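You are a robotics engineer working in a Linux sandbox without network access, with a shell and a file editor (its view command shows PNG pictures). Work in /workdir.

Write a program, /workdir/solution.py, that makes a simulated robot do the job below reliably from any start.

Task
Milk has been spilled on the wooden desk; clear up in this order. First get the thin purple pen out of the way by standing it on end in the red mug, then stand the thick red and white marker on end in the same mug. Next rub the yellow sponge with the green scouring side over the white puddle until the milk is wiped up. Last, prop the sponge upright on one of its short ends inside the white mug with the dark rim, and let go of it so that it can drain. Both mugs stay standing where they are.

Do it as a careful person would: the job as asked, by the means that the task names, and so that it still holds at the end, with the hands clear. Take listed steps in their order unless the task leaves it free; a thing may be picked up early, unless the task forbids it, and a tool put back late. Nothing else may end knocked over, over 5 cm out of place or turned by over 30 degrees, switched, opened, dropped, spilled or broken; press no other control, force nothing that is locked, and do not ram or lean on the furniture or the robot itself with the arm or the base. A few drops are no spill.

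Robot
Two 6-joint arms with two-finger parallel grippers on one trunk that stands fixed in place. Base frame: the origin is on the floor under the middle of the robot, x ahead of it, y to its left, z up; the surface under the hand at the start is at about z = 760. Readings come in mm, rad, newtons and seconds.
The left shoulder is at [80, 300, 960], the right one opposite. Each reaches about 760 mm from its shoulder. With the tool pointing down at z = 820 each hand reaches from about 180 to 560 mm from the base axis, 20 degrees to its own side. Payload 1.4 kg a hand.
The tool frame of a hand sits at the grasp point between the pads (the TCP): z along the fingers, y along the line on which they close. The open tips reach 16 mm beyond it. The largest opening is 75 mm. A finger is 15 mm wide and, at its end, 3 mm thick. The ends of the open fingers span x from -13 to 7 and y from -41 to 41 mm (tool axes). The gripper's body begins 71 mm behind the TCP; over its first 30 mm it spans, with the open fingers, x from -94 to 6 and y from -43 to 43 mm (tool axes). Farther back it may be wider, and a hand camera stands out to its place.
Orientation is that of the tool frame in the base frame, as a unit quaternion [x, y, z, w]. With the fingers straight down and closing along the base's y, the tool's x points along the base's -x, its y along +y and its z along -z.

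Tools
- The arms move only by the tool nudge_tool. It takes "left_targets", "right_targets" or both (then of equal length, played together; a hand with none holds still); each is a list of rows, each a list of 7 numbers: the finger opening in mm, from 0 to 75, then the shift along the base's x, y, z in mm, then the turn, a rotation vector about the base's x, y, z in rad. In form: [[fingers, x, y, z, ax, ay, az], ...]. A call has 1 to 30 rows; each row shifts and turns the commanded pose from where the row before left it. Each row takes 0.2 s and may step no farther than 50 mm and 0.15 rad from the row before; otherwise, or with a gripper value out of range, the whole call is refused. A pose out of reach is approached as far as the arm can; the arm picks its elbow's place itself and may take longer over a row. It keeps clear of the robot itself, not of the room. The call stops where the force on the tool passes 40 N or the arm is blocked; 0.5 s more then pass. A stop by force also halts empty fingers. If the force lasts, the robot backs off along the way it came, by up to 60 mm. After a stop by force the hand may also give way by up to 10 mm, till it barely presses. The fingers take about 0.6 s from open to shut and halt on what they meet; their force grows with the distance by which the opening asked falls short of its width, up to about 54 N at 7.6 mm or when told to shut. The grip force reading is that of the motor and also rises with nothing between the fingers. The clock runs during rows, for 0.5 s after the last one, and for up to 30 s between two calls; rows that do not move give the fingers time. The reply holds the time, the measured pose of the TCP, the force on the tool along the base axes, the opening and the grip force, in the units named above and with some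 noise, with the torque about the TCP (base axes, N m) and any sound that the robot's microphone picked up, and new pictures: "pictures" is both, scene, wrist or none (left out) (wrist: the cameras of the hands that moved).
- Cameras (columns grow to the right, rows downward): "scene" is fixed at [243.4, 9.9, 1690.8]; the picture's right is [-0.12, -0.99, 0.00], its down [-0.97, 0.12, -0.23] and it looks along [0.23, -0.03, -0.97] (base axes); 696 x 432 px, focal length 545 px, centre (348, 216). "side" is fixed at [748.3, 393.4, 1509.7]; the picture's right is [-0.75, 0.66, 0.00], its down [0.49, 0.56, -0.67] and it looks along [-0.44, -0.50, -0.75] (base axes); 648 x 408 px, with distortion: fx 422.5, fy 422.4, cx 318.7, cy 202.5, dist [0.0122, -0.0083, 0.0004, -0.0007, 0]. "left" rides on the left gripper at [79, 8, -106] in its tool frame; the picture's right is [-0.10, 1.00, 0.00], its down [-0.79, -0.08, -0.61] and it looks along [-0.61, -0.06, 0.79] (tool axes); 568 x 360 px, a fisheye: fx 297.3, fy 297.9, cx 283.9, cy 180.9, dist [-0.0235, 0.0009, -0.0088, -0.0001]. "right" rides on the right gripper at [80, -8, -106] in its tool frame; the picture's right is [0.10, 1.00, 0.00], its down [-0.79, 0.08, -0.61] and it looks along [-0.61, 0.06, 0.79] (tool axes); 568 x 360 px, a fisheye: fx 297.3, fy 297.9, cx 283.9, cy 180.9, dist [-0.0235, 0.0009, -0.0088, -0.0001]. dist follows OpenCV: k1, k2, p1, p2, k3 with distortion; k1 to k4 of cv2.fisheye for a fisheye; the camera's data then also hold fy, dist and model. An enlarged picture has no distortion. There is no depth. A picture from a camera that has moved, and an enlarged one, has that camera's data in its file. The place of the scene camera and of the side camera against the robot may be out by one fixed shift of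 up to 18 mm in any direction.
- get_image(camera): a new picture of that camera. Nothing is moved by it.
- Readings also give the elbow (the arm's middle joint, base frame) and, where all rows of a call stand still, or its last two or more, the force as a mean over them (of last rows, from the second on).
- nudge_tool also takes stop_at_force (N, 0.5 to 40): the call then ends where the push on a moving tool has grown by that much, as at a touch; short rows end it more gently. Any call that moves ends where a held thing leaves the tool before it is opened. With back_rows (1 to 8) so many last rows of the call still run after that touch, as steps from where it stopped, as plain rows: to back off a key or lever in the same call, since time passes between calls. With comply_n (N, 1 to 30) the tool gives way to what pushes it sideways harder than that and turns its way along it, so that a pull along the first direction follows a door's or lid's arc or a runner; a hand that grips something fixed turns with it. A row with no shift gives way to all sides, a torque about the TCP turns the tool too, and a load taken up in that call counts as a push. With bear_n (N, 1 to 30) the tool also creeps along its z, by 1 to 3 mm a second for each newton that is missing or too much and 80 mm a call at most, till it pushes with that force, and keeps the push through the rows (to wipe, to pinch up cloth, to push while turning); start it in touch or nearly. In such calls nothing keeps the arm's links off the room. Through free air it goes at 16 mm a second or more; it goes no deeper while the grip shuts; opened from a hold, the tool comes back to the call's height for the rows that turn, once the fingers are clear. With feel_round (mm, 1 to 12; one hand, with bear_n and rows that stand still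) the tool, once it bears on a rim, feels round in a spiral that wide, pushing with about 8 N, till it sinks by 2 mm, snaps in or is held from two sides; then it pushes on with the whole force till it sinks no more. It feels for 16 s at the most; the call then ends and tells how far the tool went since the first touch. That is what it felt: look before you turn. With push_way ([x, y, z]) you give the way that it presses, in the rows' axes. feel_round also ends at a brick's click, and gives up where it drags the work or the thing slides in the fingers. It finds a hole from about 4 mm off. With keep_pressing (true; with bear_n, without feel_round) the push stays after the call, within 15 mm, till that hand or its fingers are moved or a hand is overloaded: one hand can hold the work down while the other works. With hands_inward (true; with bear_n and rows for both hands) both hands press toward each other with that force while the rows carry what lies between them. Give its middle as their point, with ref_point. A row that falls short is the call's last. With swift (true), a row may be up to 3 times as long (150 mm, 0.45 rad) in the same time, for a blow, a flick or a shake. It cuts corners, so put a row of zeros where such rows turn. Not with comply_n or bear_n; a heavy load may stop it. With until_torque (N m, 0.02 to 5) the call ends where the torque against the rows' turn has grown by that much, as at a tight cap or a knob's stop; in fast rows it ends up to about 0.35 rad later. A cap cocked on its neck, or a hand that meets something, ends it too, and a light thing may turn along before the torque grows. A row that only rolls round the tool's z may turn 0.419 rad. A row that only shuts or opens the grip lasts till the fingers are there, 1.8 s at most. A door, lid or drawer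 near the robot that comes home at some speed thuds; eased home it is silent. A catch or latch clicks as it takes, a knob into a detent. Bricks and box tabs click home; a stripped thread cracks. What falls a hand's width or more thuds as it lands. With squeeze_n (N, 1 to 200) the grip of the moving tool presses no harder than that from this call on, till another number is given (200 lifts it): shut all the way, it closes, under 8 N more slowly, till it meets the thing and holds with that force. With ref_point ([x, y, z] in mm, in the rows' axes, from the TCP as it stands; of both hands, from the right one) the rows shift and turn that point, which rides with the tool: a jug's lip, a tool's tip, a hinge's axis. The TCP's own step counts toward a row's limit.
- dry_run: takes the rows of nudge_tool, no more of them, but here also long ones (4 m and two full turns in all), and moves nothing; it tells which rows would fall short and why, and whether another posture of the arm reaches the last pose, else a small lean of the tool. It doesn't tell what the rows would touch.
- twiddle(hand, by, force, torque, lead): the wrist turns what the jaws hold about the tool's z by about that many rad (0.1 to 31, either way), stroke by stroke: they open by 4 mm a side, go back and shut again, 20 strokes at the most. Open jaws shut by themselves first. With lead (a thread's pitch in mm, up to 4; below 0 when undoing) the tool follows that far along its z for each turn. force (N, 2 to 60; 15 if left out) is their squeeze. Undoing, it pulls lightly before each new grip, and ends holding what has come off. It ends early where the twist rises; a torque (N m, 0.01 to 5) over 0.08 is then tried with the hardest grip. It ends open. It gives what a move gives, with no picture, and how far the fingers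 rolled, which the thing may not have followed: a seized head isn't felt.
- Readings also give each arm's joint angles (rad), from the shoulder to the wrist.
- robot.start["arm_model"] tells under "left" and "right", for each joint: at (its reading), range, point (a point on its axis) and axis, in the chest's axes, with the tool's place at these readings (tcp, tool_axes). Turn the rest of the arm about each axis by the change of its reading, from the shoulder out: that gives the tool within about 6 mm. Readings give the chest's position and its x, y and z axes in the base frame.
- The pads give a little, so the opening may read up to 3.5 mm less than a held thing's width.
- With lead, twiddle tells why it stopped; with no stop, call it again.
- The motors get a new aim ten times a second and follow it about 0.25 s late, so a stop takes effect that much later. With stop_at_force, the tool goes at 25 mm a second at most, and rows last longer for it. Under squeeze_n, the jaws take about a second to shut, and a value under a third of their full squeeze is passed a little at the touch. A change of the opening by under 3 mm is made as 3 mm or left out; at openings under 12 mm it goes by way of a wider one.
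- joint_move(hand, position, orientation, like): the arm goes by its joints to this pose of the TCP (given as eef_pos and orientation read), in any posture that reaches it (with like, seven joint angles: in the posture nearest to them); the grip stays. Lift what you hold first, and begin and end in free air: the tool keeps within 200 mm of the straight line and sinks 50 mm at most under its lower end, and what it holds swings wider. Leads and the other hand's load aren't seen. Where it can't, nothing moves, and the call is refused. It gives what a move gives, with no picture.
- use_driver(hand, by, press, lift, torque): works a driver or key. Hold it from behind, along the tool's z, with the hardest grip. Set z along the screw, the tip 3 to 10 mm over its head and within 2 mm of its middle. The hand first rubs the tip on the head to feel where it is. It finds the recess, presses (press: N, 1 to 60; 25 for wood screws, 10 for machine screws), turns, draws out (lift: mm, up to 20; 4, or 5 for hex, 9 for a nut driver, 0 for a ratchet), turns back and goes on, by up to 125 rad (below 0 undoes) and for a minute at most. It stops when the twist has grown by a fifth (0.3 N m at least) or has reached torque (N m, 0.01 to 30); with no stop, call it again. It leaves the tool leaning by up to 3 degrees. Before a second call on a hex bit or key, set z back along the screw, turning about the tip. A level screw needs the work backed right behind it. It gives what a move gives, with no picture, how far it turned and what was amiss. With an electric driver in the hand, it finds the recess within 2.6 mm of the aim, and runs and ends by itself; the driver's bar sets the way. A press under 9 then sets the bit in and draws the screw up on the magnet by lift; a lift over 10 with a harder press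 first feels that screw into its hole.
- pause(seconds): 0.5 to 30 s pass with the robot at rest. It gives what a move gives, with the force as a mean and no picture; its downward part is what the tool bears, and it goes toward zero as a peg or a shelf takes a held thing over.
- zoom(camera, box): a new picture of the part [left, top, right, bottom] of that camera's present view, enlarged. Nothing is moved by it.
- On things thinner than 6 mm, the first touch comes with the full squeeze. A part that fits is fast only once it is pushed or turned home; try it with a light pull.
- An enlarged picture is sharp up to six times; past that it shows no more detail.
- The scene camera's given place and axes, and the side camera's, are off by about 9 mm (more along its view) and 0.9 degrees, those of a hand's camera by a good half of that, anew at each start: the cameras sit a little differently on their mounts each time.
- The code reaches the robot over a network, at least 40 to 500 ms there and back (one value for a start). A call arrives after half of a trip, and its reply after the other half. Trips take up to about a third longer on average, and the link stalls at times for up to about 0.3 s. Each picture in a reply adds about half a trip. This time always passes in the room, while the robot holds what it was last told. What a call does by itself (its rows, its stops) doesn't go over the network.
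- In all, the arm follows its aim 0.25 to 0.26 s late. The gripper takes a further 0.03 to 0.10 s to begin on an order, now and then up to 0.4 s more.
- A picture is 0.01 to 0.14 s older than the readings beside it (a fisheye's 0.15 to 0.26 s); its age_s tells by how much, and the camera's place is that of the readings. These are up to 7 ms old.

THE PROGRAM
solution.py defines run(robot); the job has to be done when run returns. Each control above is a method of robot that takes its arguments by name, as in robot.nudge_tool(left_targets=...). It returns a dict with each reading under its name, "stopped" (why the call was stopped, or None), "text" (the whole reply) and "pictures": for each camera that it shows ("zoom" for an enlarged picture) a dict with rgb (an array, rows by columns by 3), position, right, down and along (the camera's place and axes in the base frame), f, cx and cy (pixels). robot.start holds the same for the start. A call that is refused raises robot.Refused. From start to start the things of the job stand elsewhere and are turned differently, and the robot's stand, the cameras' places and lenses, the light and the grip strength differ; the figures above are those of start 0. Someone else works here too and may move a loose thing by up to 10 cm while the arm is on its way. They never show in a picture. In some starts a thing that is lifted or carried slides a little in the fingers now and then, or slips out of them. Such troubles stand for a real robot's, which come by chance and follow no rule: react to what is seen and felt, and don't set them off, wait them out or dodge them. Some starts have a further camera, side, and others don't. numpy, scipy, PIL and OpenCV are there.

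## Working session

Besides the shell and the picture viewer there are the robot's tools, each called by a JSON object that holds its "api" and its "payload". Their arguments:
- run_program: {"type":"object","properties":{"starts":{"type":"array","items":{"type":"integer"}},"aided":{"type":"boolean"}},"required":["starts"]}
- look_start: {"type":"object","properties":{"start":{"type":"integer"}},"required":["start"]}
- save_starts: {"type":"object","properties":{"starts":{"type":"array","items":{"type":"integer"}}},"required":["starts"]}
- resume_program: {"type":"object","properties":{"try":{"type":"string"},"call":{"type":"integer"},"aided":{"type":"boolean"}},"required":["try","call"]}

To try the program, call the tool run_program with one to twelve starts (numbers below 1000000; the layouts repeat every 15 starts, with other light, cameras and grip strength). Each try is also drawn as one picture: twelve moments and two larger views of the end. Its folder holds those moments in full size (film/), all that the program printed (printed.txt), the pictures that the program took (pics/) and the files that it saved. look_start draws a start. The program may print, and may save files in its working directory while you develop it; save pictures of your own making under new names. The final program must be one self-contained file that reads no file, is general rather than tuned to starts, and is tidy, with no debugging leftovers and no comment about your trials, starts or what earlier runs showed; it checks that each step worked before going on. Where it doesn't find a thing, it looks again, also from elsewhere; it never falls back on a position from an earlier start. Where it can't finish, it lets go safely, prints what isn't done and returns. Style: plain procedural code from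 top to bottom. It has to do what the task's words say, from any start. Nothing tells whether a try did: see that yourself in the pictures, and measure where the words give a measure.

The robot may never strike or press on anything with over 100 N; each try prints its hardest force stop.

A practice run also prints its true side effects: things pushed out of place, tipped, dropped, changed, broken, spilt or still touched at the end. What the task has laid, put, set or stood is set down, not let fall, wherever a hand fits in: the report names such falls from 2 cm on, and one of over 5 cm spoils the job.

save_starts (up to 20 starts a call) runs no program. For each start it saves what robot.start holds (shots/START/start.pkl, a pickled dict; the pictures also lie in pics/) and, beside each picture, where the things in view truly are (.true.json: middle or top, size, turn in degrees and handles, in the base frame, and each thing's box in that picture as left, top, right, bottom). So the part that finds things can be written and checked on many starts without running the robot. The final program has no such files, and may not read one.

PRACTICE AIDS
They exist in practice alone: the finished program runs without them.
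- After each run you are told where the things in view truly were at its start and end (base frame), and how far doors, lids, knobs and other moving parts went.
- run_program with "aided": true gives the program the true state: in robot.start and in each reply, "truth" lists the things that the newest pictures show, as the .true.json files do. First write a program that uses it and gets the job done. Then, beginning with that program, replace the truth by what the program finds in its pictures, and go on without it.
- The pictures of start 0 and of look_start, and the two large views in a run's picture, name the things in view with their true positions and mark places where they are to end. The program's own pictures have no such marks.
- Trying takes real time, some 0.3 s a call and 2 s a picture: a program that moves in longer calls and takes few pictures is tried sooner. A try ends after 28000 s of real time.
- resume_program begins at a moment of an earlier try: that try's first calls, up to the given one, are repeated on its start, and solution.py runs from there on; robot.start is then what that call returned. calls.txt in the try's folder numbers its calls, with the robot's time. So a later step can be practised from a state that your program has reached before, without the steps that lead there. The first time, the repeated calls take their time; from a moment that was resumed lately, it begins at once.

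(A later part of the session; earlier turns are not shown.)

```bash
cd /workdir && cat src/e_plan.py src/f_motion.py
```

```text
# ---------------------------------------------------------------- planning

THINGS = {}    # the poses of the mugs and of what lies on the desk
STANDING = {}  # the poses of what stands in a mug
SPOTS = {}     # point lists: "tall" things, the "puddle" as first seen, the "milk" left, the known "desk"
HELD = {}      # for a hand that holds something: its name and its pose in the tool's frame
FAILED = []    # the grips (name, hand, azimuth) that have not worked

WORK_WIDTH = 525.0
OPEN = {"pen": 32, "marker": 42, "sponge": 75}
HAND_POINTS = {opening: hand_points(opening) for opening in (10, 20, 32, 44, 75)}


def obstacles(*left_out):
    """Balls for everything on the desk but the named things."""
    known = {**THINGS, **STANDING}
    return np.vstack([balls(SPOTS["tall"], 12)] + [balls_of(name, known[name]) for name in known if name not in left_out])


def gap(moving, fixed):
    """The least distance of the moving balls from the fixed ones, which count as reaching down to the desk."""
    low, high = moving.min(0), moving.max(0)
    fixed = fixed[np.all((fixed[:, :2] > low[:2] - 120) & (fixed[:, :2] < high[:2] + 120), axis=1)]
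    moving = moving[moving[:, 2] < np.max(fixed[:, 2] + fixed[:, 3], initial=0) + 120]
    beside = np.hypot(moving[:, :1] - fixed[:, 0], moving[:, 1:2] - fixed[:, 1]) - fixed[:, 3]
    above = moving[:, 2:3] - fixed[:, 2] - fixed[:, 3]
    distance = np.where(np.minimum(beside, above) > 0, np.hypot(beside, above), np.maximum(beside, above))
    return np.min(distance - moving[:, 3:], initial=60)


def hand_balls(hand, pose, opening, load=None):
    """Balls for the hand and the wrist and for a load (its name and its pose in the tool's frame)."""
    points = HAND_POINTS[min(HAND_POINTS, key=lambda size: abs(size - opening))]
    found = [balls(placed(pose, points), 0), balls([placed(pose, -WRIST_TO_TCP)], 42)]
    q = joints_for(hand, pose)
    if q is not None:
        found.append(balls(arm_chain(hand, q)[0][2:3], 48))
    if load:
        found.append(balls_of(load[0], compose(pose, load[1])))
    return np.vstack(found)


def room(moving, fixed):
    return min(gap(moving, fixed), WORK_WIDTH - (np.abs(moving[:, 1]) + moving[:, 3]).max())


def risk(hand, pose, opening, fixed, load=None):
    """Near 0 for a pose with room all round and in easy reach; from 1 on it touches or is out of reach."""
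    spare = slack(hand, pose)
    if spare < 0.02:
        return 9.0
    return np.exp(-spare / 0.08) + min(np.exp(-room(hand_balls(hand, pose, opening, load), fixed) / 10), 9)


def eased(hand, pose, point=FINGERTIP):
    """The pose itself or, where the arm can't take it, the one least tilted about a point of the tool that it can."""
    for tilt in np.radians(np.arange(0, 42, 2)):
        turns = [rot(tilt * axis) @ pose[1] for axis in circle(1, 0, 12 if tilt else 1)]
        best = max(((placed(pose, point) - axes @ point, axes) for axes in turns), key=lambda option: slack(hand, option))
        if slack(hand, best) > 0.005:
            return best
    raise Setback("the place is out of reach")


def grip_on(name, pose, style):
    """The tool's pose for a grip on a lying thing; the inset and the height place the fingertips."""
    azimuth, lean, roll, inset, height = style
    along = heading(bearing(pose[1][:, 0]))
    along *= np.sign(along @ heading(azimuth))
    axes = rot(roll * along) @ attitude(bearing(along), lean)
    tip = pose[0] - (LENGTH[name] / 2 - inset) * along + (height - HEIGHT[name]) * Z
    return tip - axes @ FINGERTIP, axes


def hold_for(name, pose, style):
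    """The pose in the tool's frame that a lying thing has after a grip in this style; the pads undo its roll."""
    hold = compose(invert(grip_on(name, pose, (*style[:2], 0, *style[3:]))), (pose[0], levelling(pose) @ pose[1]))
    if name == "sponge" and hold[1][0, 0] > 0:
        hold = compose(hold, (np.zeros(3), rot(np.pi * Z)))
    return hold


def foot_of(name, hold):
    """The far end of a thing that is held by its end, and the way to it, in the tool's frame."""
    way = hold[1][:, 0] * np.sign(hold[1][:, 0] @ hold[0])
    return hold[0] + LENGTH[name] / 2 * way, way


def pose_at_mug(name, hold, placing, height):
    """The tool's pose with the held thing's foot this high over the rim, on the way into its mug.

    A placing is the azimuth of the hand, the thing's upward direction, and its spot in the mug at half depth.
    """
    azimuth, up, spot = placing
    foot, way = foot_of(name, hold)
    axes = attitude(azimuth, -np.arctan2(-way[0], way[2]))
    axes = rot(np.cross(up, axes @ way)) @ axes
    return THINGS[HOME[name]][0] + spot - 40 * Z + (height + 40) * up / up[2] - axes @ foot, axes


def lookout_pose(hand, name, hold, placing):
    """A pose above and short of the mug, tipped so that the hand's camera sees the mug beyond the fingertips."""
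    poses = []
    for short in (100, 70, 40, 10):
        pose = moved(pose_at_mug(name, hold, placing, 58), short * heading(placing[0]))
        sight = placed(invert(pose), THINGS[HOME[name]][0]) - HAND_CAMERA
        turn = rot((np.arctan2(sight[0], sight[2]) + 0.27) * Y)
        poses.append(compose(pose, (HAND_CAMERA - turn @ HAND_CAMERA, turn)))
    return max(poses, key=lambda pose: min(slack(hand, pose), 0.08))


def ways_into_mug(hand, name):
    """The slants and spots at which a thing can go into its mug, each with the risk of touching there.

    A slant toward the shoulder brings a far mug into reach, and makes the pen leave room for the marker.
    """
    rim = THINGS[HOME[name]][0]
    toward = heading(bearing(np.array([60, 300 * SIDE[hand], 0]) - rim))
    inside = [balls_of(other, pose) for other, pose in STANDING.items() if HOME[other] == HOME[name]]
    for slant in {"pen": (0.13, 0.26), "marker": (0, 0.12, 0.24), "sponge": (0, 0.06, 0.12)}[name]:
        up = unit(Z + slant * toward)
        for spot in np.vstack([np.zeros(3), circle(12, 0, 8)])[:9 if inside else 1]:
            danger = (3 if name == "sponge" else 0.3) * slant
            if name != "sponge":
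                danger += np.exp((np.linalg.norm(spot + 40 * slant * toward) + WIDTH[name] / 2 - 35) / 6)
            for body in inside:
                apart = np.linalg.norm(np.cross(body[:, :3] - rim - spot + 40 * Z, up), axis=1) - body[:, 3]
                danger += 0.15 * np.exp((WIDTH[name] / 2 - apart.min()) / 10)
            yield up, spot, danger


def best_placing(hand, name, hold):
    """The least risk with which the hand stands the held thing in its mug, and the placing for it."""
    mug_name = HOME[name]
    light = [balls_of(other, pose) - [0, 0, 0, 12] for other, pose in STANDING.items()]
    fixed = np.vstack([obstacles(name, mug_name, *STANDING), balls(handle_points(THINGS[mug_name]), 7), *light])
    best = 9.0, None
    for up, spot, danger in sorted(ways_into_mug(hand, name), key=lambda way: way[2]):
        for azimuth in np.radians(np.arange(-180, 180, 6)):
            placing = azimuth, up, spot
            total = danger + np.exp(-slack(hand, pose_at_mug(name, hold, placing, 45)) / 0.08)
            if total < best[0]:
                total += risk(hand, pose_at_mug(name, hold, placing, 14 - HEIGHT[mug_name]), OPEN[name], fixed)
                best = min(best, (total, placing), key=lambda option: option[0])
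    return best


def release_height(hand, name, hold, placing):
    """The lowest height of the held thing's foot over the rim at which the fingers keep off that rim."""
    rim = balls(THINGS[HOME[name]][0] + circle(40, -2), 2)
    for height in np.arange(MUG_FLOOR + 3 - HEIGHT[HOME[name]], 0, 2):
        pose = pose_at_mug(name, hold, placing, height)
        if all(gap(hand_balls(hand, pose, opening), rim) > 2 for opening in (0.7 * WIDTH[name], OPEN[name])):
            break
    return height


def grip_options(name, pose, by_end):
    """The grips to choose from, each with a small cost for how far it is from the preferred one."""
    soft = name == "sponge"
    for azimuth in bearing(pose[1][:, 0]) + np.array([0, np.pi]):
        for lean in (0.45, 0.6, 0.7) if by_end else (0.0, 0.25, 0.5, 0.7):
            for roll in (0, -0.1, 0.1, -0.2, 0.2) if soft else (0,):
                inset = (14 if soft else 20) if by_end else LENGTH[name] / 2 - 10 + 12 * lean
                height = (4 if by_end else 8) if soft else 0
                yield (azimuth, lean, roll, inset, height), 0.3 * abs(lean - (0.6 if by_end else 0.4)) + abs(roll)


def best_grip(name, by_end):
    """The least risk, with its hand and style, of taking a thing: by its end to stand it up, or by its middle."""
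    pose, fixed, options, to_stand = THINGS[name], obstacles(name), [], {}
    for hand in SIDE:
        for style, cost in grip_options(name, pose, by_end):
            grip = grip_on(name, pose, style)
            danger = risk(hand, grip, OPEN[name], fixed)
            if danger < 1 and (hand, style[1]) not in to_stand:
                hold = hold_for(name, pose, style)
                to_stand[hand, style[1]] = (best_placing(hand, name, hold) if by_end else best_stroke(hand, name, hold))[0]
            danger = max(danger, to_stand.get((hand, style[1]), 9))
            cost += 0.15 * sum(failed[:2] == (name, hand) and np.cos(failed[2] - style[0]) > 0.9 for failed in FAILED)
            options.append((danger + cost, danger, hand, style))
    return min(options)[1:]


def resting_pose(name, hold, place, yaw):
    """The tool's pose in which the held thing lies level at a place, the hand heading to the yaw."""
    upright = hold[1] @ np.diag([1, 1, 1] if hold[1][2, 2] < 0 else [1, -1, -1])
    upright = upright @ np.diag([1, 1, 1] if upright[0, 0] < 0 else [-1, -1, 1])
    return compose((np.r_[place[:2], place[2] + HEIGHT[name]], rot(yaw * Z)), invert((hold[0], upright)))


def best_stroke(hand, name, hold):
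    """The least risk with which the hand rubs the held sponge round the puddle, and the heading for it."""
    if name != "sponge" or not len(SPOTS["milk"]):
        return 0.0, 0.0
    centre, fixed = SPOTS["milk"].mean(0), obstacles(name)
    options = [(np.mean([risk(hand, resting_pose(name, hold, centre + offset, yaw), 46, fixed, (name, hold))
                         for offset in circle(18, 0, 4)]), yaw) for yaw in np.radians(np.arange(-180, 180, 20))]
    return min(options)


def best_rest(hand, name, hold):
    """The tool's pose that lays the held thing on a free spot from where it can be taken by its end."""
    fixed = obstacles(name)
    taken = np.vstack([fixed, balls(SPOTS["puddle"][::20], 15)])
    corners = cv2.convexHull(SPOTS["desk"][:, :2].astype(np.float32))
    spots = plan_view((500, 0), (200, 400), SPOTS["desk"][0, 2], 20).reshape(-1, 3)
    spots = [spot for spot in spots if cv2.pointPolygonTest(corners, spot[:2].tolist(), True) > 0]
    spots.sort(key=lambda spot: 0.05 * np.linalg.norm(spot - AIM[hand][0]) - gap(balls([spot], 35), taken))
    options = []
    for spot in spots[:24]:
        for yaw in bearing(spot - [60, 300 * SIDE[hand], 0]) + np.radians([0, -30, 30, -60, 60]):
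            rest, lying = resting_pose(name, hold, spot, yaw), (spot + HEIGHT[name] * Z, rot(yaw * Z))
            danger = (risk(hand, rest, OPEN[name], fixed) + np.exp(-gap(balls_of(name, lying), taken) / 10)
                      + risk(hand, grip_on(name, lying, (yaw, 0.6, 0, 15, 0)), OPEN[name], fixed))
            options.append((danger + 0.0002 * np.linalg.norm(spot - AIM[hand][0]), rest))
    return min(options, key=lambda option: option[0])[1]


# ---------------------------------------------------------------- moving

NOW = {}      # the latest readings
AIM = {}      # each hand's commanded pose, which the soft arm trails
OPENING = {}  # each hand's commanded opening


def tool(hand):
    axes = Rotation.from_quat(NOW[hand + "_orientation"]).as_matrix()
    return np.array(NOW[hand + "_eef_pos"], float), LEVEL[hand] @ axes


def holds(hand):
    return NOW[hand + "_grip_force"] > 1.5 and NOW[hand + "_opening"] > 4


def rows_for(hand, path):
    return [[float(OPENING[hand]), *(b[0] - a[0]).tolist(), *(rotvec(b[1] @ a[1].T) @ LEVEL[hand]).tolist()]
            for a, b in zip(path, path[1:])]


def line_path(start, goal, step):
    shift, turn = goal[0] - start[0], rotvec(goal[1] @ start[1].T)
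    count = int(max(np.linalg.norm(shift) / step, np.linalg.norm(turn) / (step / 300))) + 1
    return [(start[0] + share * shift, rot(share * turn) @ start[1]) for share in np.linspace(0, 1, count + 1)]


def joint_path(hand, first, last):
    """The tool's path while the joints turn evenly from the first angles to the last."""
    for count in range(1, 99):
        path = [arm_chain(hand, q)[1] for q in np.linspace(first, last, count + 1)]
        rows = np.array(rows_for(hand, path))
        if np.linalg.norm(rows[:, 1:4], axis=1).max() < 42 and np.linalg.norm(rows[:, 4:], axis=1).max() < 0.145:
            return path


def follow(robot, hand, path, opening=None, **options):
    """Sends the hand along a path that begins at its commanded pose, and lets it come to rest.

    Foam that gives in the grip can stop a call as if it had been lost; while it is held, the hand goes on.
    """
    OPENING[hand] = OPENING[hand] if opening is None else opening
    path, stops = path + path[-1:], 0
    while len(path) > 1:
        NOW.update(robot.nudge_tool(**{hand + "_targets": rows_for(hand, path[:31])}, **options))
        if not NOW["stopped"]:
            AIM[hand], path = path[:31][-1], path[30:]
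            continue
        AIM[hand], stops = tool(hand), stops + 1
        row = re.search(r"row (\d+)", NOW["stopped"])
        if not row or "held thing left" not in NOW["stopped"] or not holds(hand) or stops > 12:
            raise Setback(f"the {hand} hand was stopped: {NOW['stopped']}")
        row = min(int(row[1]), len(path) - 1)
        path = line_path(AIM[hand], path[row], 30) + path[row + 1:]


def set_fingers(robot, hand, opening):
    follow(robot, hand, [AIM[hand]], opening, squeeze_n=25)


def glide(robot, hand, goal, step=30.0, point=FINGERTIP):
    follow(robot, hand, line_path(AIM[hand], eased(hand, goal, point), step))


def steer(robot, hand, goal, step=20.0, point=FINGERTIP):
    """Brings a point of the tool to where it lies in the goal pose, allowing for the lag of the soft arm."""
    lag = placed(AIM[hand], point) - placed(tool(hand), point)
    glide(robot, hand, moved(goal, np.clip(lag, -12, 12)), step, point)


def touch_down(robot, hand):
    """Lowers the hand in short steps until it sinks no farther; it then rests on the desk with a few newtons."""
    pressed = 0.0
    for _ in range(8):
        before = tool(hand)[0][2]
        glide(robot, hand, moved(AIM[hand], -6 * Z))
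        sunk = before - tool(hand)[0][2]
        pressed = pressed + 6 - sunk if sunk < 4.5 else 0.0
        if sunk < 3 and pressed > 5:
            return
    raise Setback("the desk is not where it was seen")


def travel(robot, hand, goal, opening=None):
    """Moves by the joints to a pose in free air, with the shoulder raised as far as the things below need."""
    first, last = joints_for(hand, eased(hand, AIM[hand])), joints_for(hand, eased(hand, goal))
    fixed, load, paths = obstacles(), HELD.get(hand), []
    for raised in (0, 0.08, 0.16, 0.25, 0.35, 0.5):
        corners = [first, first - raised * np.eye(6)[1], last - raised * np.eye(6)[1], last]
        legs = [joint_path(hand, a, b) for a, b in zip(corners, corners[1:])]
        bodies = [hand_balls(hand, pose, OPENING[hand], load) for pose in legs[1]]
        clear = min(min(room(body, fixed) - 30, (body[:, 2] - body[:, 3]).min() - DESK - 85) for body in bodies)
        paths.append((min(clear, 0), -raised, legs[0][1:] + legs[1][1:] + legs[2][1:] if raised else legs[1][1:]))
        if clear >= 0:
            break
    path = max(paths, key=lambda option: option[:2])[2]
    follow(robot, hand, line_path(AIM[hand], path[0], 44) + path[1:], opening)
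    if np.linalg.norm(tool(hand)[0] - AIM[hand][0]) > 30:
        AIM[hand] = tool(hand)
        raise Setback(f"the {hand} hand has not arrived")


def rise(robot, hand, height):
    """Lifts the hand straight up until its tool point is at least this far above the desk."""
    if AIM[hand][0][2] < DESK + height:
        glide(robot, hand, moved(AIM[hand], (DESK + height - AIM[hand][0][2]) * Z))


def park(robot, hand):
    """Draws the empty hand back from the desk, out of the fixed cameras' view."""
    goal = np.array([290.0, 350 * SIDE[hand], DESK + 200]), attitude(0.2 * SIDE[hand], 0)
    if np.linalg.norm(AIM[hand][0] - goal[0]) > 1:
        rise(robot, hand, 120)
        travel(robot, hand, goal, 75)
```

```bash
cd /workdir && cat src/h_job.py src/z_dev.py
```

```text
# ---------------------------------------------------------------- the steps of the job

def look_at_thing(robot, hand, name, span, leeway, tilt_doubt):
    found = track(hand_picture(robot, hand), hand, name, span, leeway, tilt_doubt)
    if found != "there":
        raise Setback(f"the {name} is {found}")


def miss_of(hand, goal):
    """The way from the hand to a goal: forward, sideways and up."""
    return (goal[0] - tool(hand)[0]) @ rot(bearing(np.cross(goal[1][:, 1], Z)) * Z)


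def come_over(robot, hand, name, style, heights, tolerance):
    """Steers the hand to these heights over its grip, looking at each, until it is in line at the last."""
    for height in heights:
        steer(robot, hand, moved(grip_on(name, THINGS[name], style), height * Z))
        if np.linalg.norm(tool(hand)[0] - AIM[hand][0]) > 19:
            raise Setback(f"the hand is held up on its way to the {name}")
        look_at_thing(robot, hand, name, 30, 25, 0.05)
        forward, sideways, up = miss_of(hand, grip_on(name, THINGS[name], style))
        if -up < heights[-1] + 12 and abs(sideways) < tolerance and abs(forward) < 5:
            break


def straddle_sponge(robot, hand, style):
    """Brings the open fingers down on both sides of the sponge, which leaves them little room."""
    for _ in range(3):
        come_over(robot, hand, "sponge", style, (38, 37, 36), 2)
        for height in (17, 0):
            steer(robot, hand, moved(grip_on("sponge", THINGS["sponge"], style), height * Z), 12)
            look_at_thing(robot, hand, "sponge", 0, 12, 0.01)
            _, sideways, up = miss_of(hand, grip_on("sponge", THINGS["sponge"], style))
            if abs(sideways) > 6.5:
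                break
            if -up < 7:
                return
        glide(robot, hand, moved(AIM[hand], 45 * Z))
    raise Setback("the fingers don't come down beside the sponge")


def pick_up(robot, name, hand, style):
    """Comes down on a lying thing in stages, looking at each, takes it and lifts it."""
    FAILED.append((name, hand, style[0]))
    travel(robot, hand, moved(grip_on(name, THINGS[name], style), 110 * Z), OPEN[name])
    look_at_thing(robot, hand, name, 70, 45, 0.06)
    changed = check_neighbours(robot, name, hand_picture(robot, hand))
    if room(hand_balls(hand, grip_on(name, THINGS[name], style), OPEN[name]), obstacles(name)) < (25 if changed else -2):
        raise Setback(f"there is no room for the hand at the {name}")
    if name in RODS:
        come_over(robot, hand, name, style, (58, 24, 22), 4)
        steer(robot, hand, moved(grip_on(name, THINGS[name], style), 7 * Z), 12)
        touch_down(robot, hand)
    else:
        come_over(robot, hand, name, style, (68,), 2)
        straddle_sponge(robot, hand, style)
    HELD[hand] = name, hold_for(name, THINGS.pop(name), style)
    set_fingers(robot, hand, 0 if name in RODS else 48 if style[3] < 25 else 42)
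    if not holds(hand) or name in RODS and abs(NOW[hand + "_opening"] - WIDTH[name]) > 6:
        let_go(robot, hand)
        raise Setback(f"the fingers have missed the {name}")
    rise(robot, hand, 110)
    look_at_load(robot, hand)
    FAILED.pop()


def let_go(robot, hand):
    """Opens the fingers and draws them away, from the sponge along their length, so that no tip catches in it."""
    name, hold = HELD[hand]
    set_fingers(robot, hand, OPEN[name])
    del HELD[hand]
    start, left = AIM[hand], compose(tool(hand), hold)
    way = Z if name in RODS else -start[1][:, 2]
    for shake in (0, 8, 14):
        if shake:
            glide(robot, hand, start, 18)
            follow(robot, hand, [moved(start, shake * side * start[1][:, 1]) for side in (0, 1, -1, 1, -1, 0)])
        glide(robot, hand, moved(start, 10 * Z + 70 * way), 18)
        picture = hand_picture(robot, hand)
        if name in RODS or not hangs_on_finger(picture, hand, left):
            break
    return picture


def lay_down(robot, hand):
    """Lays the held thing on a free spot of the desk and takes the hand off it."""
    travel(robot, hand, moved(best_rest(hand, *HELD[hand]), 85 * Z))
    look_at_load(robot, hand)
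    steer(robot, hand, moved(best_rest(hand, *HELD[hand]), 8 * Z))
    touch_down(robot, hand)
    let_go(robot, hand)


def plan_placing(hand):
    name, hold = HELD[hand]
    danger, placing = best_placing(hand, name, hold)
    if danger > 2 or release_height(hand, name, hold, placing) > MUG_FLOOR + 25 - HEIGHT[HOME[name]]:
        raise Setback(f"the {name} can't be stood up from this grip")
    return placing


def come_to_mug(robot, hand):
    """Brings the held thing upright to just over its mug's opening; gives the placing."""
    name = HELD[hand][0]
    mug_name = HOME[name]
    for _ in range(4):
        first = plan_placing(hand)
        travel(robot, hand, lookout_pose(hand, *HELD[hand], first))
        found = track(look_at_load(robot, hand), hand, mug_name, 130, 45, 0.08)
        if found == "unseen":
            raise Setback(f"the {mug_name} is unseen")
        check_neighbours(robot, mug_name, look_at_load(robot, hand))
        placing = plan_placing(hand)
        if np.cos(placing[0] - first[0]) < 0.85:
            placing = first
        for stage, height in enumerate((50, 14, 10, 10, 10, 10)):
            foot = foot_of(*HELD[hand])[0]
            goal = pose_at_mug(*HELD[hand], placing, height)
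            miss = np.linalg.norm((placed(goal, foot) - placed(tool(hand), foot))[:2])
            if found == "moved":
                break
            if stage > 1 and miss < (4 if name in RODS else 2.5) or stage == 5 and miss < 6:
                return placing
            steer(robot, hand, goal, 20, foot)
            found = track(look_at_load(robot, hand), hand, mug_name, 110, 25, 0.01)
        if stage > 1:
            glide(robot, hand, moved(AIM[hand], 40 * placing[1]))
    raise Setback(f"the {name} doesn't come to lie over the {mug_name}")


def stand_in_mug(robot, hand):
    """Lowers the held thing into its mug, lets go of it there and looks whether it stands."""
    name = HELD[hand][0]
    mug_name = HOME[name]
    placing = come_to_mug(robot, hand)
    for stage in range(3):
        foot = foot_of(*HELD[hand])[0]
        depth = release_height(hand, *HELD[hand], placing) if stage else -18
        target = placed(pose_at_mug(*HELD[hand], placing, depth), foot)
        way = target - placed(tool(hand), foot)
        if stage == 2 and way[2] > -3:
            break
        down = way[2] * placing[1] / placing[1][2]
        glide(robot, hand, moved(AIM[hand], down + np.clip(way - down, -3, 3)), 12, foot)
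        blocked = placed(tool(hand), foot)[2] > target[2] + (24 if stage else 14)
        found = track(look_at_load(robot, hand), hand, mug_name, 30, 18, 0.01)
        off = np.linalg.norm((placed(tool(hand), foot_of(*HELD[hand])[0]) - THINGS[mug_name][0])[:2])
        if blocked or found == "moved" or off > 38:
            raise Setback(f"the {name} has not gone into the {mug_name}")
    picture = let_go(robot, hand)
    track(picture, hand, mug_name, 30, 25, 0.01)
    mug = THINGS[mug_name]
    STANDING[name], shown = standing_rod(picture, name, mug) if name in RODS else standing_sponge(picture, mug)
    if name in RODS and shown > 0.45:
        SEEN_IN_MUG[name] = moved(STANDING[name], -mug[0])


def wipe(robot, hand):
    """Sets the held sponge on the milk and rubs it round in loops, as wide as the neighbours allow."""
    yaw = best_stroke(hand, *HELD[hand])[1]
    travel(robot, hand, moved(resting_pose(*HELD[hand], SPOTS["milk"].mean(0), yaw), 85 * Z))
    check_neighbours(robot, "sponge", look_at_load(robot, hand))
    middle, fixed = resting_pose(*HELD[hand], SPOTS["milk"].mean(0), yaw), obstacles()
    if room(hand_balls(hand, middle, OPENING[hand], HELD[hand]), fixed) < 0:
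        raise Setback("there is no room for the hand at the milk")
    steer(robot, hand, moved(middle, 8 * Z))
    touch_down(robot, hand)
    pressed = np.r_[middle[0][:2], AIM[hand][0][2] - 2], middle[1]
    path = [AIM[hand], pressed, pressed, pressed]
    angles = np.arange(0, 8 * np.pi, np.pi / 8)
    for angle, widest in zip(angles, np.interp(angles, [0, 2 * np.pi, 7 * np.pi, 8 * np.pi], [12, 40, 44, 0])):
        for radius in np.linspace(widest, 0, 12):
            pose = moved(middle, radius * heading(angle))
            if slack(hand, pose) > 0.05 and room(hand_balls(hand, pose, OPENING[hand], HELD[hand]), fixed) > 12:
                break
        path += line_path(path[-1], moved(pressed, radius * heading(angle)), 25)[1:]
    follow(robot, hand, path + [pressed])
    rise(robot, hand, 100)
    look_at_load(robot, hand)


def attempt(robot, name):
    """One try at the next step with this thing; one that can't be taken by its end is first laid elsewhere."""
    wiping = name == "sponge" and len(SPOTS["milk"]) > 0
    by_end = not wiping
    danger, hand, style = best_grip(name, by_end)
    if by_end and danger > 0.9:
        other = best_grip(name, False)
        if other[0] < danger:
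            by_end, (danger, hand, style) = False, other
    if danger > 1.3:
        raise Setback(f"there is no way to take the {name}")
    pick_up(robot, name, hand, style)
    if wiping:
        wipe(robot, hand)
    if by_end:
        stand_in_mug(robot, hand)
    else:
        lay_down(robot, hand)


def recover(robot):
    """After a setback: lifts the hands out of harm's way and lays down what they still hold."""
    for hand in SIDE:
        for _ in range(3):
            try:
                if hand in HELD and holds(hand):
                    lowest = balls_of(HELD[hand][0], compose(tool(hand), HELD[hand][1]))[:, 2].min()
                    glide(robot, hand, moved(AIM[hand], max(DESK + 130 - lowest, 0) * Z))
                    lay_down(robot, hand)
                HELD.pop(hand, None)
                park(robot, hand)
                break
            except Setback as setback:
                print("Setback:", setback)


def get_ready(robot):
    """Parks the hands and finds where their cameras sit."""
    NOW.update(robot.start)
    SPOTS.update({kind: np.zeros((0, 3)) for kind in ("tall", "puddle", "milk", "desk")}, origin=np.zeros(3))
    for hand in SIDE:
        AIM[hand], OPENING[hand] = tool(hand), 75
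    for hand in SIDE:
        park(robot, hand)
        NOW.update(robot.get_image(camera=hand))
        pictures = [robot.start["pictures"][hand], NOW["pictures"][hand]]
        CAMERA_SHIFT[hand] = camera_shift(pictures, tool(hand), NOW[hand + "_opening"])


def left_to_do():
    """The steps that are not done, in their order, each with the thing that it needs."""
    steps = [("stand the pen in the red mug", "pen", "pen" in STANDING),
             ("stand the marker in the red mug", "marker", "marker" in STANDING),
             ("wipe up the milk", "sponge", len(SPOTS["puddle"]) and not len(SPOTS["milk"])),
             ("stand the sponge in the white mug", "sponge", "sponge" in STANDING)]
    return [(words, name) for words, name, done in steps if not done]


def run(robot):
    get_ready(robot)
    tries = []
    for _ in range(24):
        try:
            survey(robot)
            if tries and tries[-1] == "wipe up the milk":
                look_at_milk(robot)
            steps = left_to_do()
            if not steps or tries.count(steps[0][0]) >= 6:
                break
            words, name = steps[0]
            tries.append(words)
            if name not in THINGS or HOME[name] not in THINGS or words == "wipe up the milk" and not len(SPOTS["milk"]):
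                print("Not all that is needed can be found.")
                break
            attempt(robot, name)
        except Setback as setback:
            print("Setback:", setback)
            recover(robot)
    for words, _ in left_to_do():
        print("Not done:", words)




# ---------------------------------------------------------------- development log
import pickle, sys, time
np.set_printoptions(precision=1, suppress=True, linewidth=200)
LOG, MOVES = [], []
import builtins
_file = open('log.txt', 'w')
def print(*a):
    builtins.print(*a, file=_file, flush=True)
    if str(a[0]).startswith(('Setback', 'Not', 'END', 'MOVED')): builtins.print(NOW.get('time'), *[str(x)[:110] for x in a])
_run, _prepare, _locate, _look_at_load, _best_grip, _best_placing, _rod, _sponge, _handle, _milk, _survey = (
    run, prepare, locate, look_at_load, best_grip, best_placing, standing_rod, standing_sponge, with_handle, milk_left, survey)
def _where(depth=2):
    f, names = sys._getframe(depth), []
    while f and f.f_code.co_name != 'run':
        if f.f_code.co_name not in ('follow', 'call', 'attempt', '<lambda>'): names.append(f.f_code.co_name)
        f = f.f_back
    return '/'.join(names[::-1])
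def prepare(picture, hiding=()):
    LOG.append({'picture': {**picture, 'rgb': cv2.imencode('.png', picture['rgb'])[1]}, 'hiding': list(hiding), 'fits': [], 'where': _where(),
                'now': {k: v for k, v in NOW.items() if k not in ('pictures', 'text', 'arm_model')}, 'held': dict(HELD), 'level': dict(LEVEL), 'things': dict(THINGS), 'standing': dict(STANDING), 'spots': dict(SPOTS)})
    return _prepare(picture, hiding)
def _note(kind, name, pose, q):
    LOG[-1]['fits'].append((kind, name, pose, q)); print(f'      [{len(LOG)-1}] {kind} {name} q={q:.2f}', pose[0], 'x', pose[1][:, 0].round(2).tolist())
def locate(picture, name, *a):
    r = _locate(picture, name, *a); _note('locate', name, *r); return r
def standing_rod(picture, name, mug):
    r = _rod(picture, name, mug); _note('standing', name, *r); return r
def standing_sponge(picture, mug):
    r = _sponge(picture, mug); _note('standing', 'sponge', *r); return r
def with_handle(picture, name, pose):
    r = _handle(picture, name, pose); LOG[-1]['handle'] = r; print('      handle', name, round(np.degrees(bearing(r[1][:, 0])))); return r
def milk_left(picture, puddle, covering):
    r = _milk(picture, puddle, covering); LOG[-1]['milk'] = r; print('      milk left', len(r) * 2.25); return r
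def look_at_load(robot, hand):
    r = _look_at_load(robot, hand); name, hold = HELD[hand]; pose = compose(tool(hand), hold)
    shape = 'pinched sponge' if name == 'sponge' else name
    q = refine({**r, 'hidden': _prepare({**r}, LOG[-1]['hiding'])['hidden']}, shape, pose, pose, [.1, .1, .1, .001, .001, .001])[1]
    LOG[-1]['fits'].append(('held', shape, pose, q)); foot, way = foot_of(name, hold)
    print(f'      [{len(LOG)-1}] held {name} q={q:.2f}', hold[0], 'foot', foot, 'pitch', round(np.degrees(np.arctan2(-way[0], way[2])), 1)); return r
def best_grip(name, by_end):
    t = time.process_time(); r = _best_grip(name, by_end)
    print('PLAN', name, 'end' if by_end else 'middle', round(r[0], 2), r[1], np.degrees(r[2][:3]), r[2][3:], 'cpu', round(time.process_time() - t, 1)); return r
def best_placing(hand, name, hold):
    r = _best_placing(hand, name, hold)
    if hand in HELD: print('SIDE', name, round(r[0], 2), r[1] and (round(np.degrees(r[1][0])), r[1][1].round(2).tolist(), r[1][2], 'release', release_height(hand, name, hold, r[1]) + HEIGHT[HOME[name]] - MUG_FLOOR))
    return r
_track, _hangs = track, hangs_on_finger
def track(picture, hand, name, span, leeway, tilt_doubt):
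    r = _track(picture, hand, name, span, leeway, tilt_doubt); print('      track', r, THINGS[name][0], 'level', np.degrees(LEVEL[hand][2, :2])); return r
def hangs_on_finger(*a):
    r = _hangs(*a); print('      hangs', r); return r
_check = check_neighbours
def check_neighbours(*a):
    r = _check(*a)
    if r: print('MOVED neighbour')
    return r
def survey(robot):
    _survey(robot); print('SURVEY', NOW['time'], 'lying', list(THINGS), 'standing', list(STANDING), 'puddle', len(SPOTS['puddle']) * 4, SPOTS['puddle'].mean(0) if len(SPOTS['puddle']) else None)
class _Robot:
    def __init__(self, robot): self.robot, self.start, self.Refused, self.count = robot, robot.start, robot.Refused, 0
    def __getattr__(self, name):
        def call(**k):
            r = getattr(self.robot, name)(**k); self.count += 1
            for h in SIDE:
                if h + '_targets' in k:
                    rows = np.array(k[h + '_targets']); path = sys._getframe(1).f_locals.get('path'); path = path[:31]; aim = path[-1]
                    t = np.array(r[h + '_eef_pos']), LEVEL[h] @ Rotation.from_quat(r[h + '_orientation']).as_matrix()
                    MOVES.append((h, path, r[h + '_joint angles'], t, _where(), dict(HELD)))
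                    print(f"{self.count} t={r['time']} {h[0]} {_where()} n={len(rows)}", t[0], 'lag', t[0] - aim[0], np.degrees(rotvec(t[1] @ aim[1].T)), 'F', r[h + '_contact_force'], 'o', r[h + '_opening'], r[h + '_grip_force'], r['stopped'] or '', [l for l in r['text'].split('\n') if 'sound' in l.lower() or 'short' in l.lower()] or '')
            if r.get('truth'): print('         truth', [(t['name'], t['centre'], t.get('tilt')) for t in r['truth'] if t['name'] in ('pen', 'marker pen', 'sponge', 'mug', 'enamel mug')])
            return r
        return call
def run(robot):
    try: _run(_Robot(robot))
    finally: pickle.dump((LOG, MOVES), open('log.pkl', 'wb')); print('END')
```

```bash
cd /workdir && cat src/d_vision.py
```

```text
# ---------------------------------------------------------------- pictures

def project(picture, points):
    offset = np.asarray(points, float) - picture["position"]
    x, y, z = (offset @ picture[axis] for axis in ("right", "down", "along"))
    if picture.get("model") == "fisheye":
        across = np.hypot(x, y) + 1e-9
        angle = np.minimum(np.arctan2(across, z), 1.3)
        scale = angle * np.polyval([*picture["dist"][::-1], 1], angle ** 2) / across
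    else:
        scale = 1 / np.maximum(z, 1)
    return np.stack([picture["cx"] + picture["f"] * x * scale,
                     picture["cy"] + picture.get("fy", picture["f"]) * y * scale], -1)


def sample(layer, pixels, outside=0.0):
    """The values of a picture's layer at a list or a grid of pixels."""
    grid = pixels.reshape(-1, pixels.shape[-2], 2).astype(np.float32)
    values = cv2.remap(layer, grid, None, cv2.INTER_LINEAR, borderValue=outside)
    return values.reshape(pixels.shape[:-1])


def ramp(value, low, high):
    return np.clip((value - low) / (high - low), 0, 1)


def tints(rgb):
    """How well each pixel matches each colour of the job, from 0 to 1, whatever its brightness."""
    smooth = cv2.GaussianBlur(rgb.astype(np.float32), (0, 0), 0.8)
    r, g, b = cv2.split(smooth)
    top = smooth.max(2) + 12
    filled = cv2.morphologyEx(r, cv2.MORPH_CLOSE, cv2.getStructuringElement(cv2.MORPH_ELLIPSE, (11, 11)))
    green, foam = ramp((g - np.maximum(r, b)) / top, -0.05, 0.25), ramp((2 * g - r - b) / top, 0.05, 0.35)
    return {"green": green, "foam": foam, "yellow": foam * (1 - green),
            "dim green": ramp(foam, 0, 0.5) * ramp((r - b) / top, 0.5, 0.3),
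            "purple": ramp((np.minimum(r, b) - g) / top, 0.0, 0.3),
            "red": ramp((r - g - 1.3 * np.abs(g - b)) / top, 0.0, 0.42),
            "pale": ramp((smooth.max(2) - smooth.min(2)) / top, 0.52, 0.1),
            "rim": ramp((filled - r) / (filled + 12), 0.04, 0.5)}


def silhouette(picture, corners):
    """Those corners of a convex body that the camera sees on its outline, in order."""
    offset = corners - picture["position"]
    ahead = unit(offset.mean(0))
    across = unit(np.cross(picture["down"], ahead))
    flat = np.c_[offset @ across, offset @ np.cross(ahead, across)] / np.maximum(offset @ ahead, 1)[:, None]
    return corners[cv2.convexHull((1000 * flat).astype(np.float32), returnPoints=False).ravel()]


def outline(picture, corners, spacing=4.0):
    """Evenly spread points of a convex body's outline, with their outward normals in the picture."""
    loop = silhouette(picture, corners)
    loop = np.vstack([loop, loop[:1]])
    run = np.r_[0, np.cumsum(np.linalg.norm(np.diff(project(picture, loop), axis=0), axis=1))]
    count = int(np.clip(run[-1] / spacing, 12, 160))
    stops = (np.arange(count) + 0.5) * run[-1] / count
    points, before, after = (np.stack([np.interp(stops + step, run, loop[:, k]) for k in range(3)], 1)
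                             for step in (0, -0.5, 0.5))
    tangent = unit(project(picture, after) - project(picture, before) + 1e-9)
    return points, tangent[:, ::-1] * [1, -1]


def shadow(picture, bodies, pad=0):
    """A layer that is 1 where these convex bodies lie in the picture."""
    layer = np.zeros(picture["rgb"].shape[:2], np.uint8)
    for corners in bodies:
        pixels = project(picture, outline(picture, corners, 2.0)[0])
        cv2.fillPoly(layer, [np.round(8 * pixels).astype(np.int32)], 1, shift=3)
    return cv2.dilate(layer, np.ones((2 * pad + 1,) * 2, np.uint8)).astype(np.float32)


def prepare(picture, hiding=()):
    """The picture with its tints and the layer of pixels that are hidden or unlit."""
    unlit = cv2.dilate((cv2.blur(picture["rgb"].max(2), (5, 5)) < 4).astype(np.uint8), np.ones((9, 9), np.uint8))
    return {**picture, **tints(picture["rgb"]), "hidden": np.maximum(shadow(picture, hiding, 3), unlit)}


def camera_shift(pictures, tool, opening):
    """How far a hand camera sits from its given place (tool axes), judged by the two fingertips.

    The pictures share one opening; the camera's data and the tool's pose are those of the last.
    """
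    layers = []
    for picture in pictures:
        r, _, b = cv2.split(cv2.GaussianBlur(picture["rgb"].astype(np.float32), (0, 0), 0.7) + 10)
        layers.append(np.log(r) + 1.5 * np.abs(r - b) / np.maximum(r, b))
    unlike_finger = np.max(layers, axis=0)
    shift = np.zeros(3)
    for reach in (24, 6, 3):
        picture = {**pictures[-1], "position": pictures[-1]["position"] + tool[1] @ shift}
        steps = np.linspace(-reach, reach, 49)
        trials = np.stack(np.meshgrid(steps, steps), -1).reshape(-1, 1, 2)
        slopes, misses = [], []
        for piece in finger_pieces(opening)[:2]:
            points, normals = outline(picture, placed(tool, piece), 1.5)
            free = placed(invert(tool), points)[:, 2] > 0.5
            pixels, normals = project(picture, points[free]) + trials, normals[free]
            contrast = sample(unlike_finger, pixels + 1.5 * normals) - sample(unlike_finger, pixels - 1.5 * normals)
            misses.append(trials[np.tanh(contrast / 0.8).sum(1).argmax(), 0])
            tip = placed(tool, piece[:4].mean(0))
            slopes.append((project(picture, tip - tool[1].T) - project(picture, tip)).T)
        shift += np.linalg.lstsq(np.vstack([*slopes, 0.15 * np.eye(3)]), np.r_[np.ravel(misses), -0.15 * shift], rcond=None)[0]
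    return shift


def parts_seen(picture, name, pose):
    """A thing's parts with their tints, the nearest first; the sponge's far layer is left out."""
    parts = [(tint, placed(pose, corners)) for tint, corners in PARTS[name]]
    parts.sort(key=lambda part: np.linalg.norm(part[1].mean(0) - picture["position"]))
    return parts[:2] if name == "sponge" else parts


def edges(picture, name, pose, reach):
    """Looks across a thing's outline for the edges of its parts' tints.

    Gives the outline's points, their normals, the pixels to the best edge and that edge's strength.
    """
    steps = np.arange(-reach - 2, reach + 2.1, 0.5)
    found, nearer = [], []
    for tint, corners in parts_seen(picture, name, pose):
        points, normals = outline(picture, corners)
        pixels = project(picture, points)
        line = pixels[:, None] + steps[:, None] * normals[:, None]
        values = cv2.blur(sample(picture[tint], line), (4, 1))
        blocked = sample(picture["hidden"], line, 1.0) > 0.5
        drop = (values[:, 2:-5] - values[:, 7:]) * ~(blocked[:, 2:-5] | blocked[:, 7:])
        if tint == "rim":
            drop = (values[:, 4:-3] + values[:, 5:-2]) / 2 * ~(blocked[:, 2:-5] | blocked[:, 7:])
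        offsets = steps[4:-3]
        best = (drop * (1 - 0.4 * (offsets / reach) ** 2)).argmax(1)
        seen = ~blocked[:, len(steps) // 2]
        if name == "pinched sponge":
            seen &= np.abs(normals[:, 0]) < 0.6
        if name in RODS:
            for polygon in nearer:
                seen &= np.array([cv2.pointPolygonTest(polygon, pixel.tolist(), True) < 1 for pixel in pixels])
            nearer.append(pixels.astype(np.float32))
        found.append(np.c_[points, normals, offsets[best], drop[np.arange(len(best)), best]][seen])
    table = np.vstack(found)
    return table[:, :3], table[:, 3:5], table[:, 5], table[:, 6]


def refine(picture, name, start, expected, spread, axes=np.eye(3)):
    """Fits a thing's pose to the edges in a picture and tells the share of its outline that matches.

    spread tells how far the pose may be from the expected one, along and about the given axes.
    """
    position, turn = start
    prior = np.kron(np.eye(2), axes.T) / np.asarray(spread, float)[:, None]
    pixels_per_mm = picture["f"] / np.linalg.norm(position - picture["position"])
    for reach in (8, 8, 6, 4, 3, 2, 1.5, 1.5):
        reach = max(3, round(reach * pixels_per_mm))
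        points, normals, offsets, strength = edges(picture, name, (position, turn), reach)
        if len(points) < 12:
            return start, 0.0
        pixels = project(picture, points)
        slope = np.stack([((project(picture, points + axis) - pixels) * normals).sum(1) for axis in (X, Y, Z)], 1)
        slope = np.c_[slope, np.cross(points - position, slope)]
        deviation = np.r_[position - expected[0], rotvec(turn @ expected[1].T)]
        step = np.zeros(6)
        for tolerance in (1.0, 0.5, 0.25):
            weight = ramp(strength, 0.08, 0.4) / (1 + ((offsets - slope @ step) / (tolerance * reach)) ** 2) / 3
            step = np.linalg.solve(slope.T @ (weight[:, None] * slope) + prior.T @ prior,
                                   slope.T @ (weight * offsets) - prior.T @ prior @ deviation)
        position, turn = position + step[:3], rot(step[3:]) @ turn
    matched = ramp(strength, 0.08, 0.25) * (np.abs(offsets - slope @ step) < max(1.6, 1.2 * pixels_per_mm))
    return (position, turn), matched.sum() / (len(matched) + 6)


def plan_view(centre, span, z, cell):
    """A level grid of points, its columns along x and its rows along y."""
    xs, ys = (centre[k] + np.arange(-span[k], span[k] + cell / 2, cell) for k in (0, 1))
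    return np.stack(np.broadcast_arrays(xs[None], ys[:, None], z), -1)


def slopes_of(layer):
    smooth = cv2.GaussianBlur(layer.astype(np.float32), (0, 0), 1.2)
    return np.array(np.gradient(smooth))


def candidates(picture, name, centre, span):
    """The poses at the centre's height at which the picture's edges best follow this thing's outline."""
    cell, half, eye = 2.0, 50, picture["position"]
    grid = plan_view(centre, span, centre[2], cell)
    pixels = project(picture, grid)
    visible = cv2.erode(1 - sample(picture["hidden"], pixels, 1.0), np.ones((3, 3), np.uint8))
    fields = {}
    for tint, _ in PARTS[name]:
        layer = sample(picture[tint], pixels)
        field = cv2.GaussianBlur(layer, (0, 0), 1.2)[None] / 3 if tint == "rim" else slopes_of(layer)
        fields[tint] = visible * field / (np.linalg.norm(field, axis=0) + 0.04)
    turns = [rot(yaw * Z) for yaw in np.radians(np.arange(0, 1 if name in MUGS else 360, 7.5))]
    if name == "sponge":
        turns = [turn @ side_up for turn in turns[:24] for side_up in (np.eye(3), rot(np.pi * X))]
    scores = np.zeros((len(turns), *visible.shape), np.float32)
    for score, turn in zip(scores, turns):
        parts = parts_seen(picture, name, (centre, turn))
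        for tint in {tint for tint, _ in parts}:
            inside = np.zeros((2 * half + 1,) * 2, np.uint8)
            for rays in (corners - eye for shade, corners in parts if shade == tint):
                flat = eye + rays * (centre[2] - eye[2]) / np.minimum(rays[:, 2:], -1) - centre
                hull = cv2.convexHull(np.round(8 * (flat[:, :2] / cell + half)).astype(np.int32))
                cv2.fillConvexPoly(inside, hull, 1, shift=3)
            kernels = slopes_of(inside)
            if tint == "rim":
                kernels = np.linalg.norm(kernels, axis=0)[None]
            for layer, kernel in zip(fields[tint], kernels):
                score += cv2.filter2D(layer, -1, kernel, borderType=cv2.BORDER_CONSTANT)
    best, poses = scores.max(0), []
    for _ in range(4):
        row, column = np.unravel_index(best.argmax(), best.shape)
        poses.append((grid[row, column], turns[scores[:, row, column].argmax()]))
        cv2.circle(best, (int(column), int(row)), 15, -9, -1)
    return poses


def locate(picture, name, near, span, doubts, last=None):
    """The best fitting pose of a thing that rests on the desk around a place, and how well it fits.

    The doubts tell how far its height and its tilt may seem off. With no span, it is sought only at its last pose.
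    """
    spread = [60, 60, doubts[0], doubts[1], doubts[1], 0.5]
    starts = ([last] if last else []) + (candidates(picture, name, near, span) if span[0] else [])
    fits = [refine(picture, name, pose, (np.r_[pose[0][:2], near[2]], levelling(pose) @ pose[1]), spread)
            for pose in starts]
    return max(fits, key=lambda fit: fit[1] + (0.05 if last and fit is fits[0] else 0))


def with_handle(picture, name, pose):
    """A mug's level pose, turned so that its x points to the handle."""
    own = shadow(picture, body_of(name, pose), 1)
    layer = np.where(np.maximum(own, picture["hidden"]) > 0, 0.45, picture["red" if name == "red mug" else "pale"])
    poses = [(pose[0], rot(yaw * Z)) for yaw in np.radians(np.arange(0, 360, 4))]
    scores = sample(layer.astype(np.float32), project(picture, [handle_points(p) for p in poses])).mean(1)
    return poses[sum(np.roll(scores, shift) for shift in range(-2, 3)).argmax()]


def standing_rod(picture, name, mug):
    """The pose in which a rod best seems to stand in the red mug, and how much of its colour shows there."""
    length, eye, rim = LENGTH[name], picture["position"], mug[0]
    spots = plan_view((0, 0), (32, 32), 0, 4).reshape(-1, 3)
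    spots = spots[np.linalg.norm(spots, axis=1) < 36 - WIDTH[name] / 2]
    feet = (rim + spots[::2] - (HEIGHT["red mug"] - MUG_FLOOR) * Z)[:, None]
    axes = unit(rim + spots - feet).reshape(-1, 3)
    feet = np.repeat(feet[:, 0], len(spots), 0)
    heights = np.linspace(2, length - 2, 27)
    points = feet[:, None] + axes[:, None] * heights[:, None]
    crossing = eye + (points - eye) * (rim[2] - eye[2]) / (points[..., 2:] - eye[2])
    pixels = project(picture, points)
    tint, hidden = PARTS[name][0][0], picture["hidden"]
    layer = picture[tint]
    if tint == "red":
        handle = np.vstack([box(point - 9, point + 9) for point in handle_points(mug)])
        wall = shadow(picture, body_of("red mug", mug) + [handle], 3) - shadow(picture, [placed(mug, circle(33, 0))])
        hidden = np.maximum(hidden, wall)
        layer = cv2.erode(layer * (1 - picture["purple"]), np.ones((5, 5), np.uint8))
    seen = (points[..., 2] > rim[2]) | (np.linalg.norm(crossing - rim, axis=-1) < 34)
    seen &= sample(hidden, pixels, 1.0) < 0.5
    colour = 2 * ramp(sample(layer, pixels), 0.2, 0.7) - 1
    stride = np.linalg.norm(pixels[:, -1] - pixels[:, 0], axis=1) * np.linalg.norm(rim - eye) / picture["f"] / len(heights)
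    fits = []
    for up in (1, -1):
        along = up * (heights - length / 2)
        coloured = np.any([(along > c[:, 0].min()) & (along < c[:, 0].max()) for t, c in PARTS[name] if t == tint], 0)
        scores = (seen * np.where(coloured, colour, -0.25 * colour)).sum(1) * (stride + 1)
        best = scores.argmax()
        axis = up * axes[best]
        side = unit(np.cross(X, axis))
        shown = (seen[best] & coloured & (colour[best] > 0)).sum() / max((seen[best] & coloured).sum(), 2)
        fits.append((scores[best], (feet[best] + axes[best] * length / 2, np.c_[axis, side, np.cross(axis, side)]), shown))
    return max(fits, key=lambda fit: fit[0])[1:]


def standing_sponge(picture, mug):
    """The pose in which the sponge best seems to stand in the white mug, and how well its upper end fits."""
    centre = mug[0] + (MUG_FLOOR + LENGTH["sponge"] / 2 - HEIGHT["white mug"]) * Z
    sunk = shadow(picture, body_of("white mug", mug), 3) - shadow(picture, [placed(mug, circle(36, 0))])
    picture = {**picture, "hidden": np.maximum(picture["hidden"], sunk)}
    poses = [(centre, rot(yaw * Z) @ rot(np.pi / 2 * Y)) for yaw in np.radians(np.arange(0, 360, 24))]
    fits = [refine(picture, "sponge", pose, pose, [6, 6, 4, 0.12, 0.12, 0.3]) for pose in poses]
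    return max(fits, key=lambda fit: fit[1])


def milkiness(picture, grid, covering):
    """How milky the desk looks at the points of a grid, from 0 (wood) to 1, and how bright against wood."""
    pixels = project(picture, grid)
    covered = sample(np.maximum(picture["hidden"], shadow(picture, covering, 4)), pixels, 1.0) > 0.5
    red, _, blue = (sample(layer, pixels) + 8 for layer in cv2.split(picture["rgb"].astype(np.float32)))
    blueness = blue / red
    wood = (blueness <= np.percentile(blueness, 50)) | ((blueness < 0.75) & ~covered)
    milky = ramp(blueness, np.median(blueness[wood]), 0.95) * ramp(red / np.median(red[wood]), 0.7, 0.95)
    return np.where(covered, np.nan, milky), blue / np.median(blue[wood])


def puddle_in(picture, centre, span, covering):
    """The points of the largest white patch that lies free on the desk around a place, or None."""
    grid = plan_view(centre, span, DESK, 2)
    milky, bright = milkiness(picture, grid, covering)
    labels, sizes = cv2.connectedComponentsWithStats((milky > 0.5).astype(np.uint8))[1:3]
    for label in np.argsort(-sizes[1:, cv2.CC_STAT_AREA])[:6] + 1:
        inside = labels == label
        depth = cv2.distanceTransform(inside.astype(np.uint8), cv2.DIST_L2, 3).max()
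        if depth > 7 and bright[inside].mean() > 1.8 and not (inside[[0, -1]].any() or inside[:, [0, -1]].any()):
            return grid[inside]
    return None


def milk_left(picture, puddle, covering):
    """The points at which milk still shows, as drops or as a film, or at which the puddle's place is hidden."""
    grid = plan_view(puddle.mean(0), (110, 110), DESK, 1.5)
    milky = milkiness(picture, grid, covering)[0]
    distance = cKDTree(puddle).query(grid)[0]
    inside, around = distance < 1.5, (distance > 8) & (distance < 25)
    hidden = np.isnan(milky)
    if hidden[inside].mean() > 0.1 or np.nanmedian(milky[inside]) - np.nanmedian(milky[around]) > 0.12:
        return grid[inside]
    drops = (milky > 0.45) & (distance < 25)
    return grid[drops] if drops.sum() > 15 else grid[:0, 0]


def tall_spots(picture):
    """Points on the big things that are not bare wood, such as the machines on the desk."""
    grid = plan_view((710, 0), (240, 550), DESK + 65, 5)
    pixels = project(picture, grid)
    red, _, blue = (sample(layer, pixels) + 8 for layer in cv2.split(picture["rgb"].astype(np.float32)))
    other = ((blue > 0.74 * red) & (sample(picture["hidden"], pixels, 1.0) < 0.5)).astype(np.uint8)
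    other = cv2.morphologyEx(other, cv2.MORPH_CLOSE, np.ones((3, 3), np.uint8))
    cores = (cv2.blur(other.astype(np.float32), (23, 23)) > 0.85).astype(np.uint8)
    solid = other & cv2.dilate(cores, np.ones((25, 25), np.uint8))
    solid = cv2.morphologyEx(solid, cv2.MORPH_OPEN, np.ones((5, 5), np.uint8))
    solid = cv2.erode(solid, np.ones((3, 3), np.uint8))
    return grid[::3, ::3][solid[::3, ::3] > 0]
```

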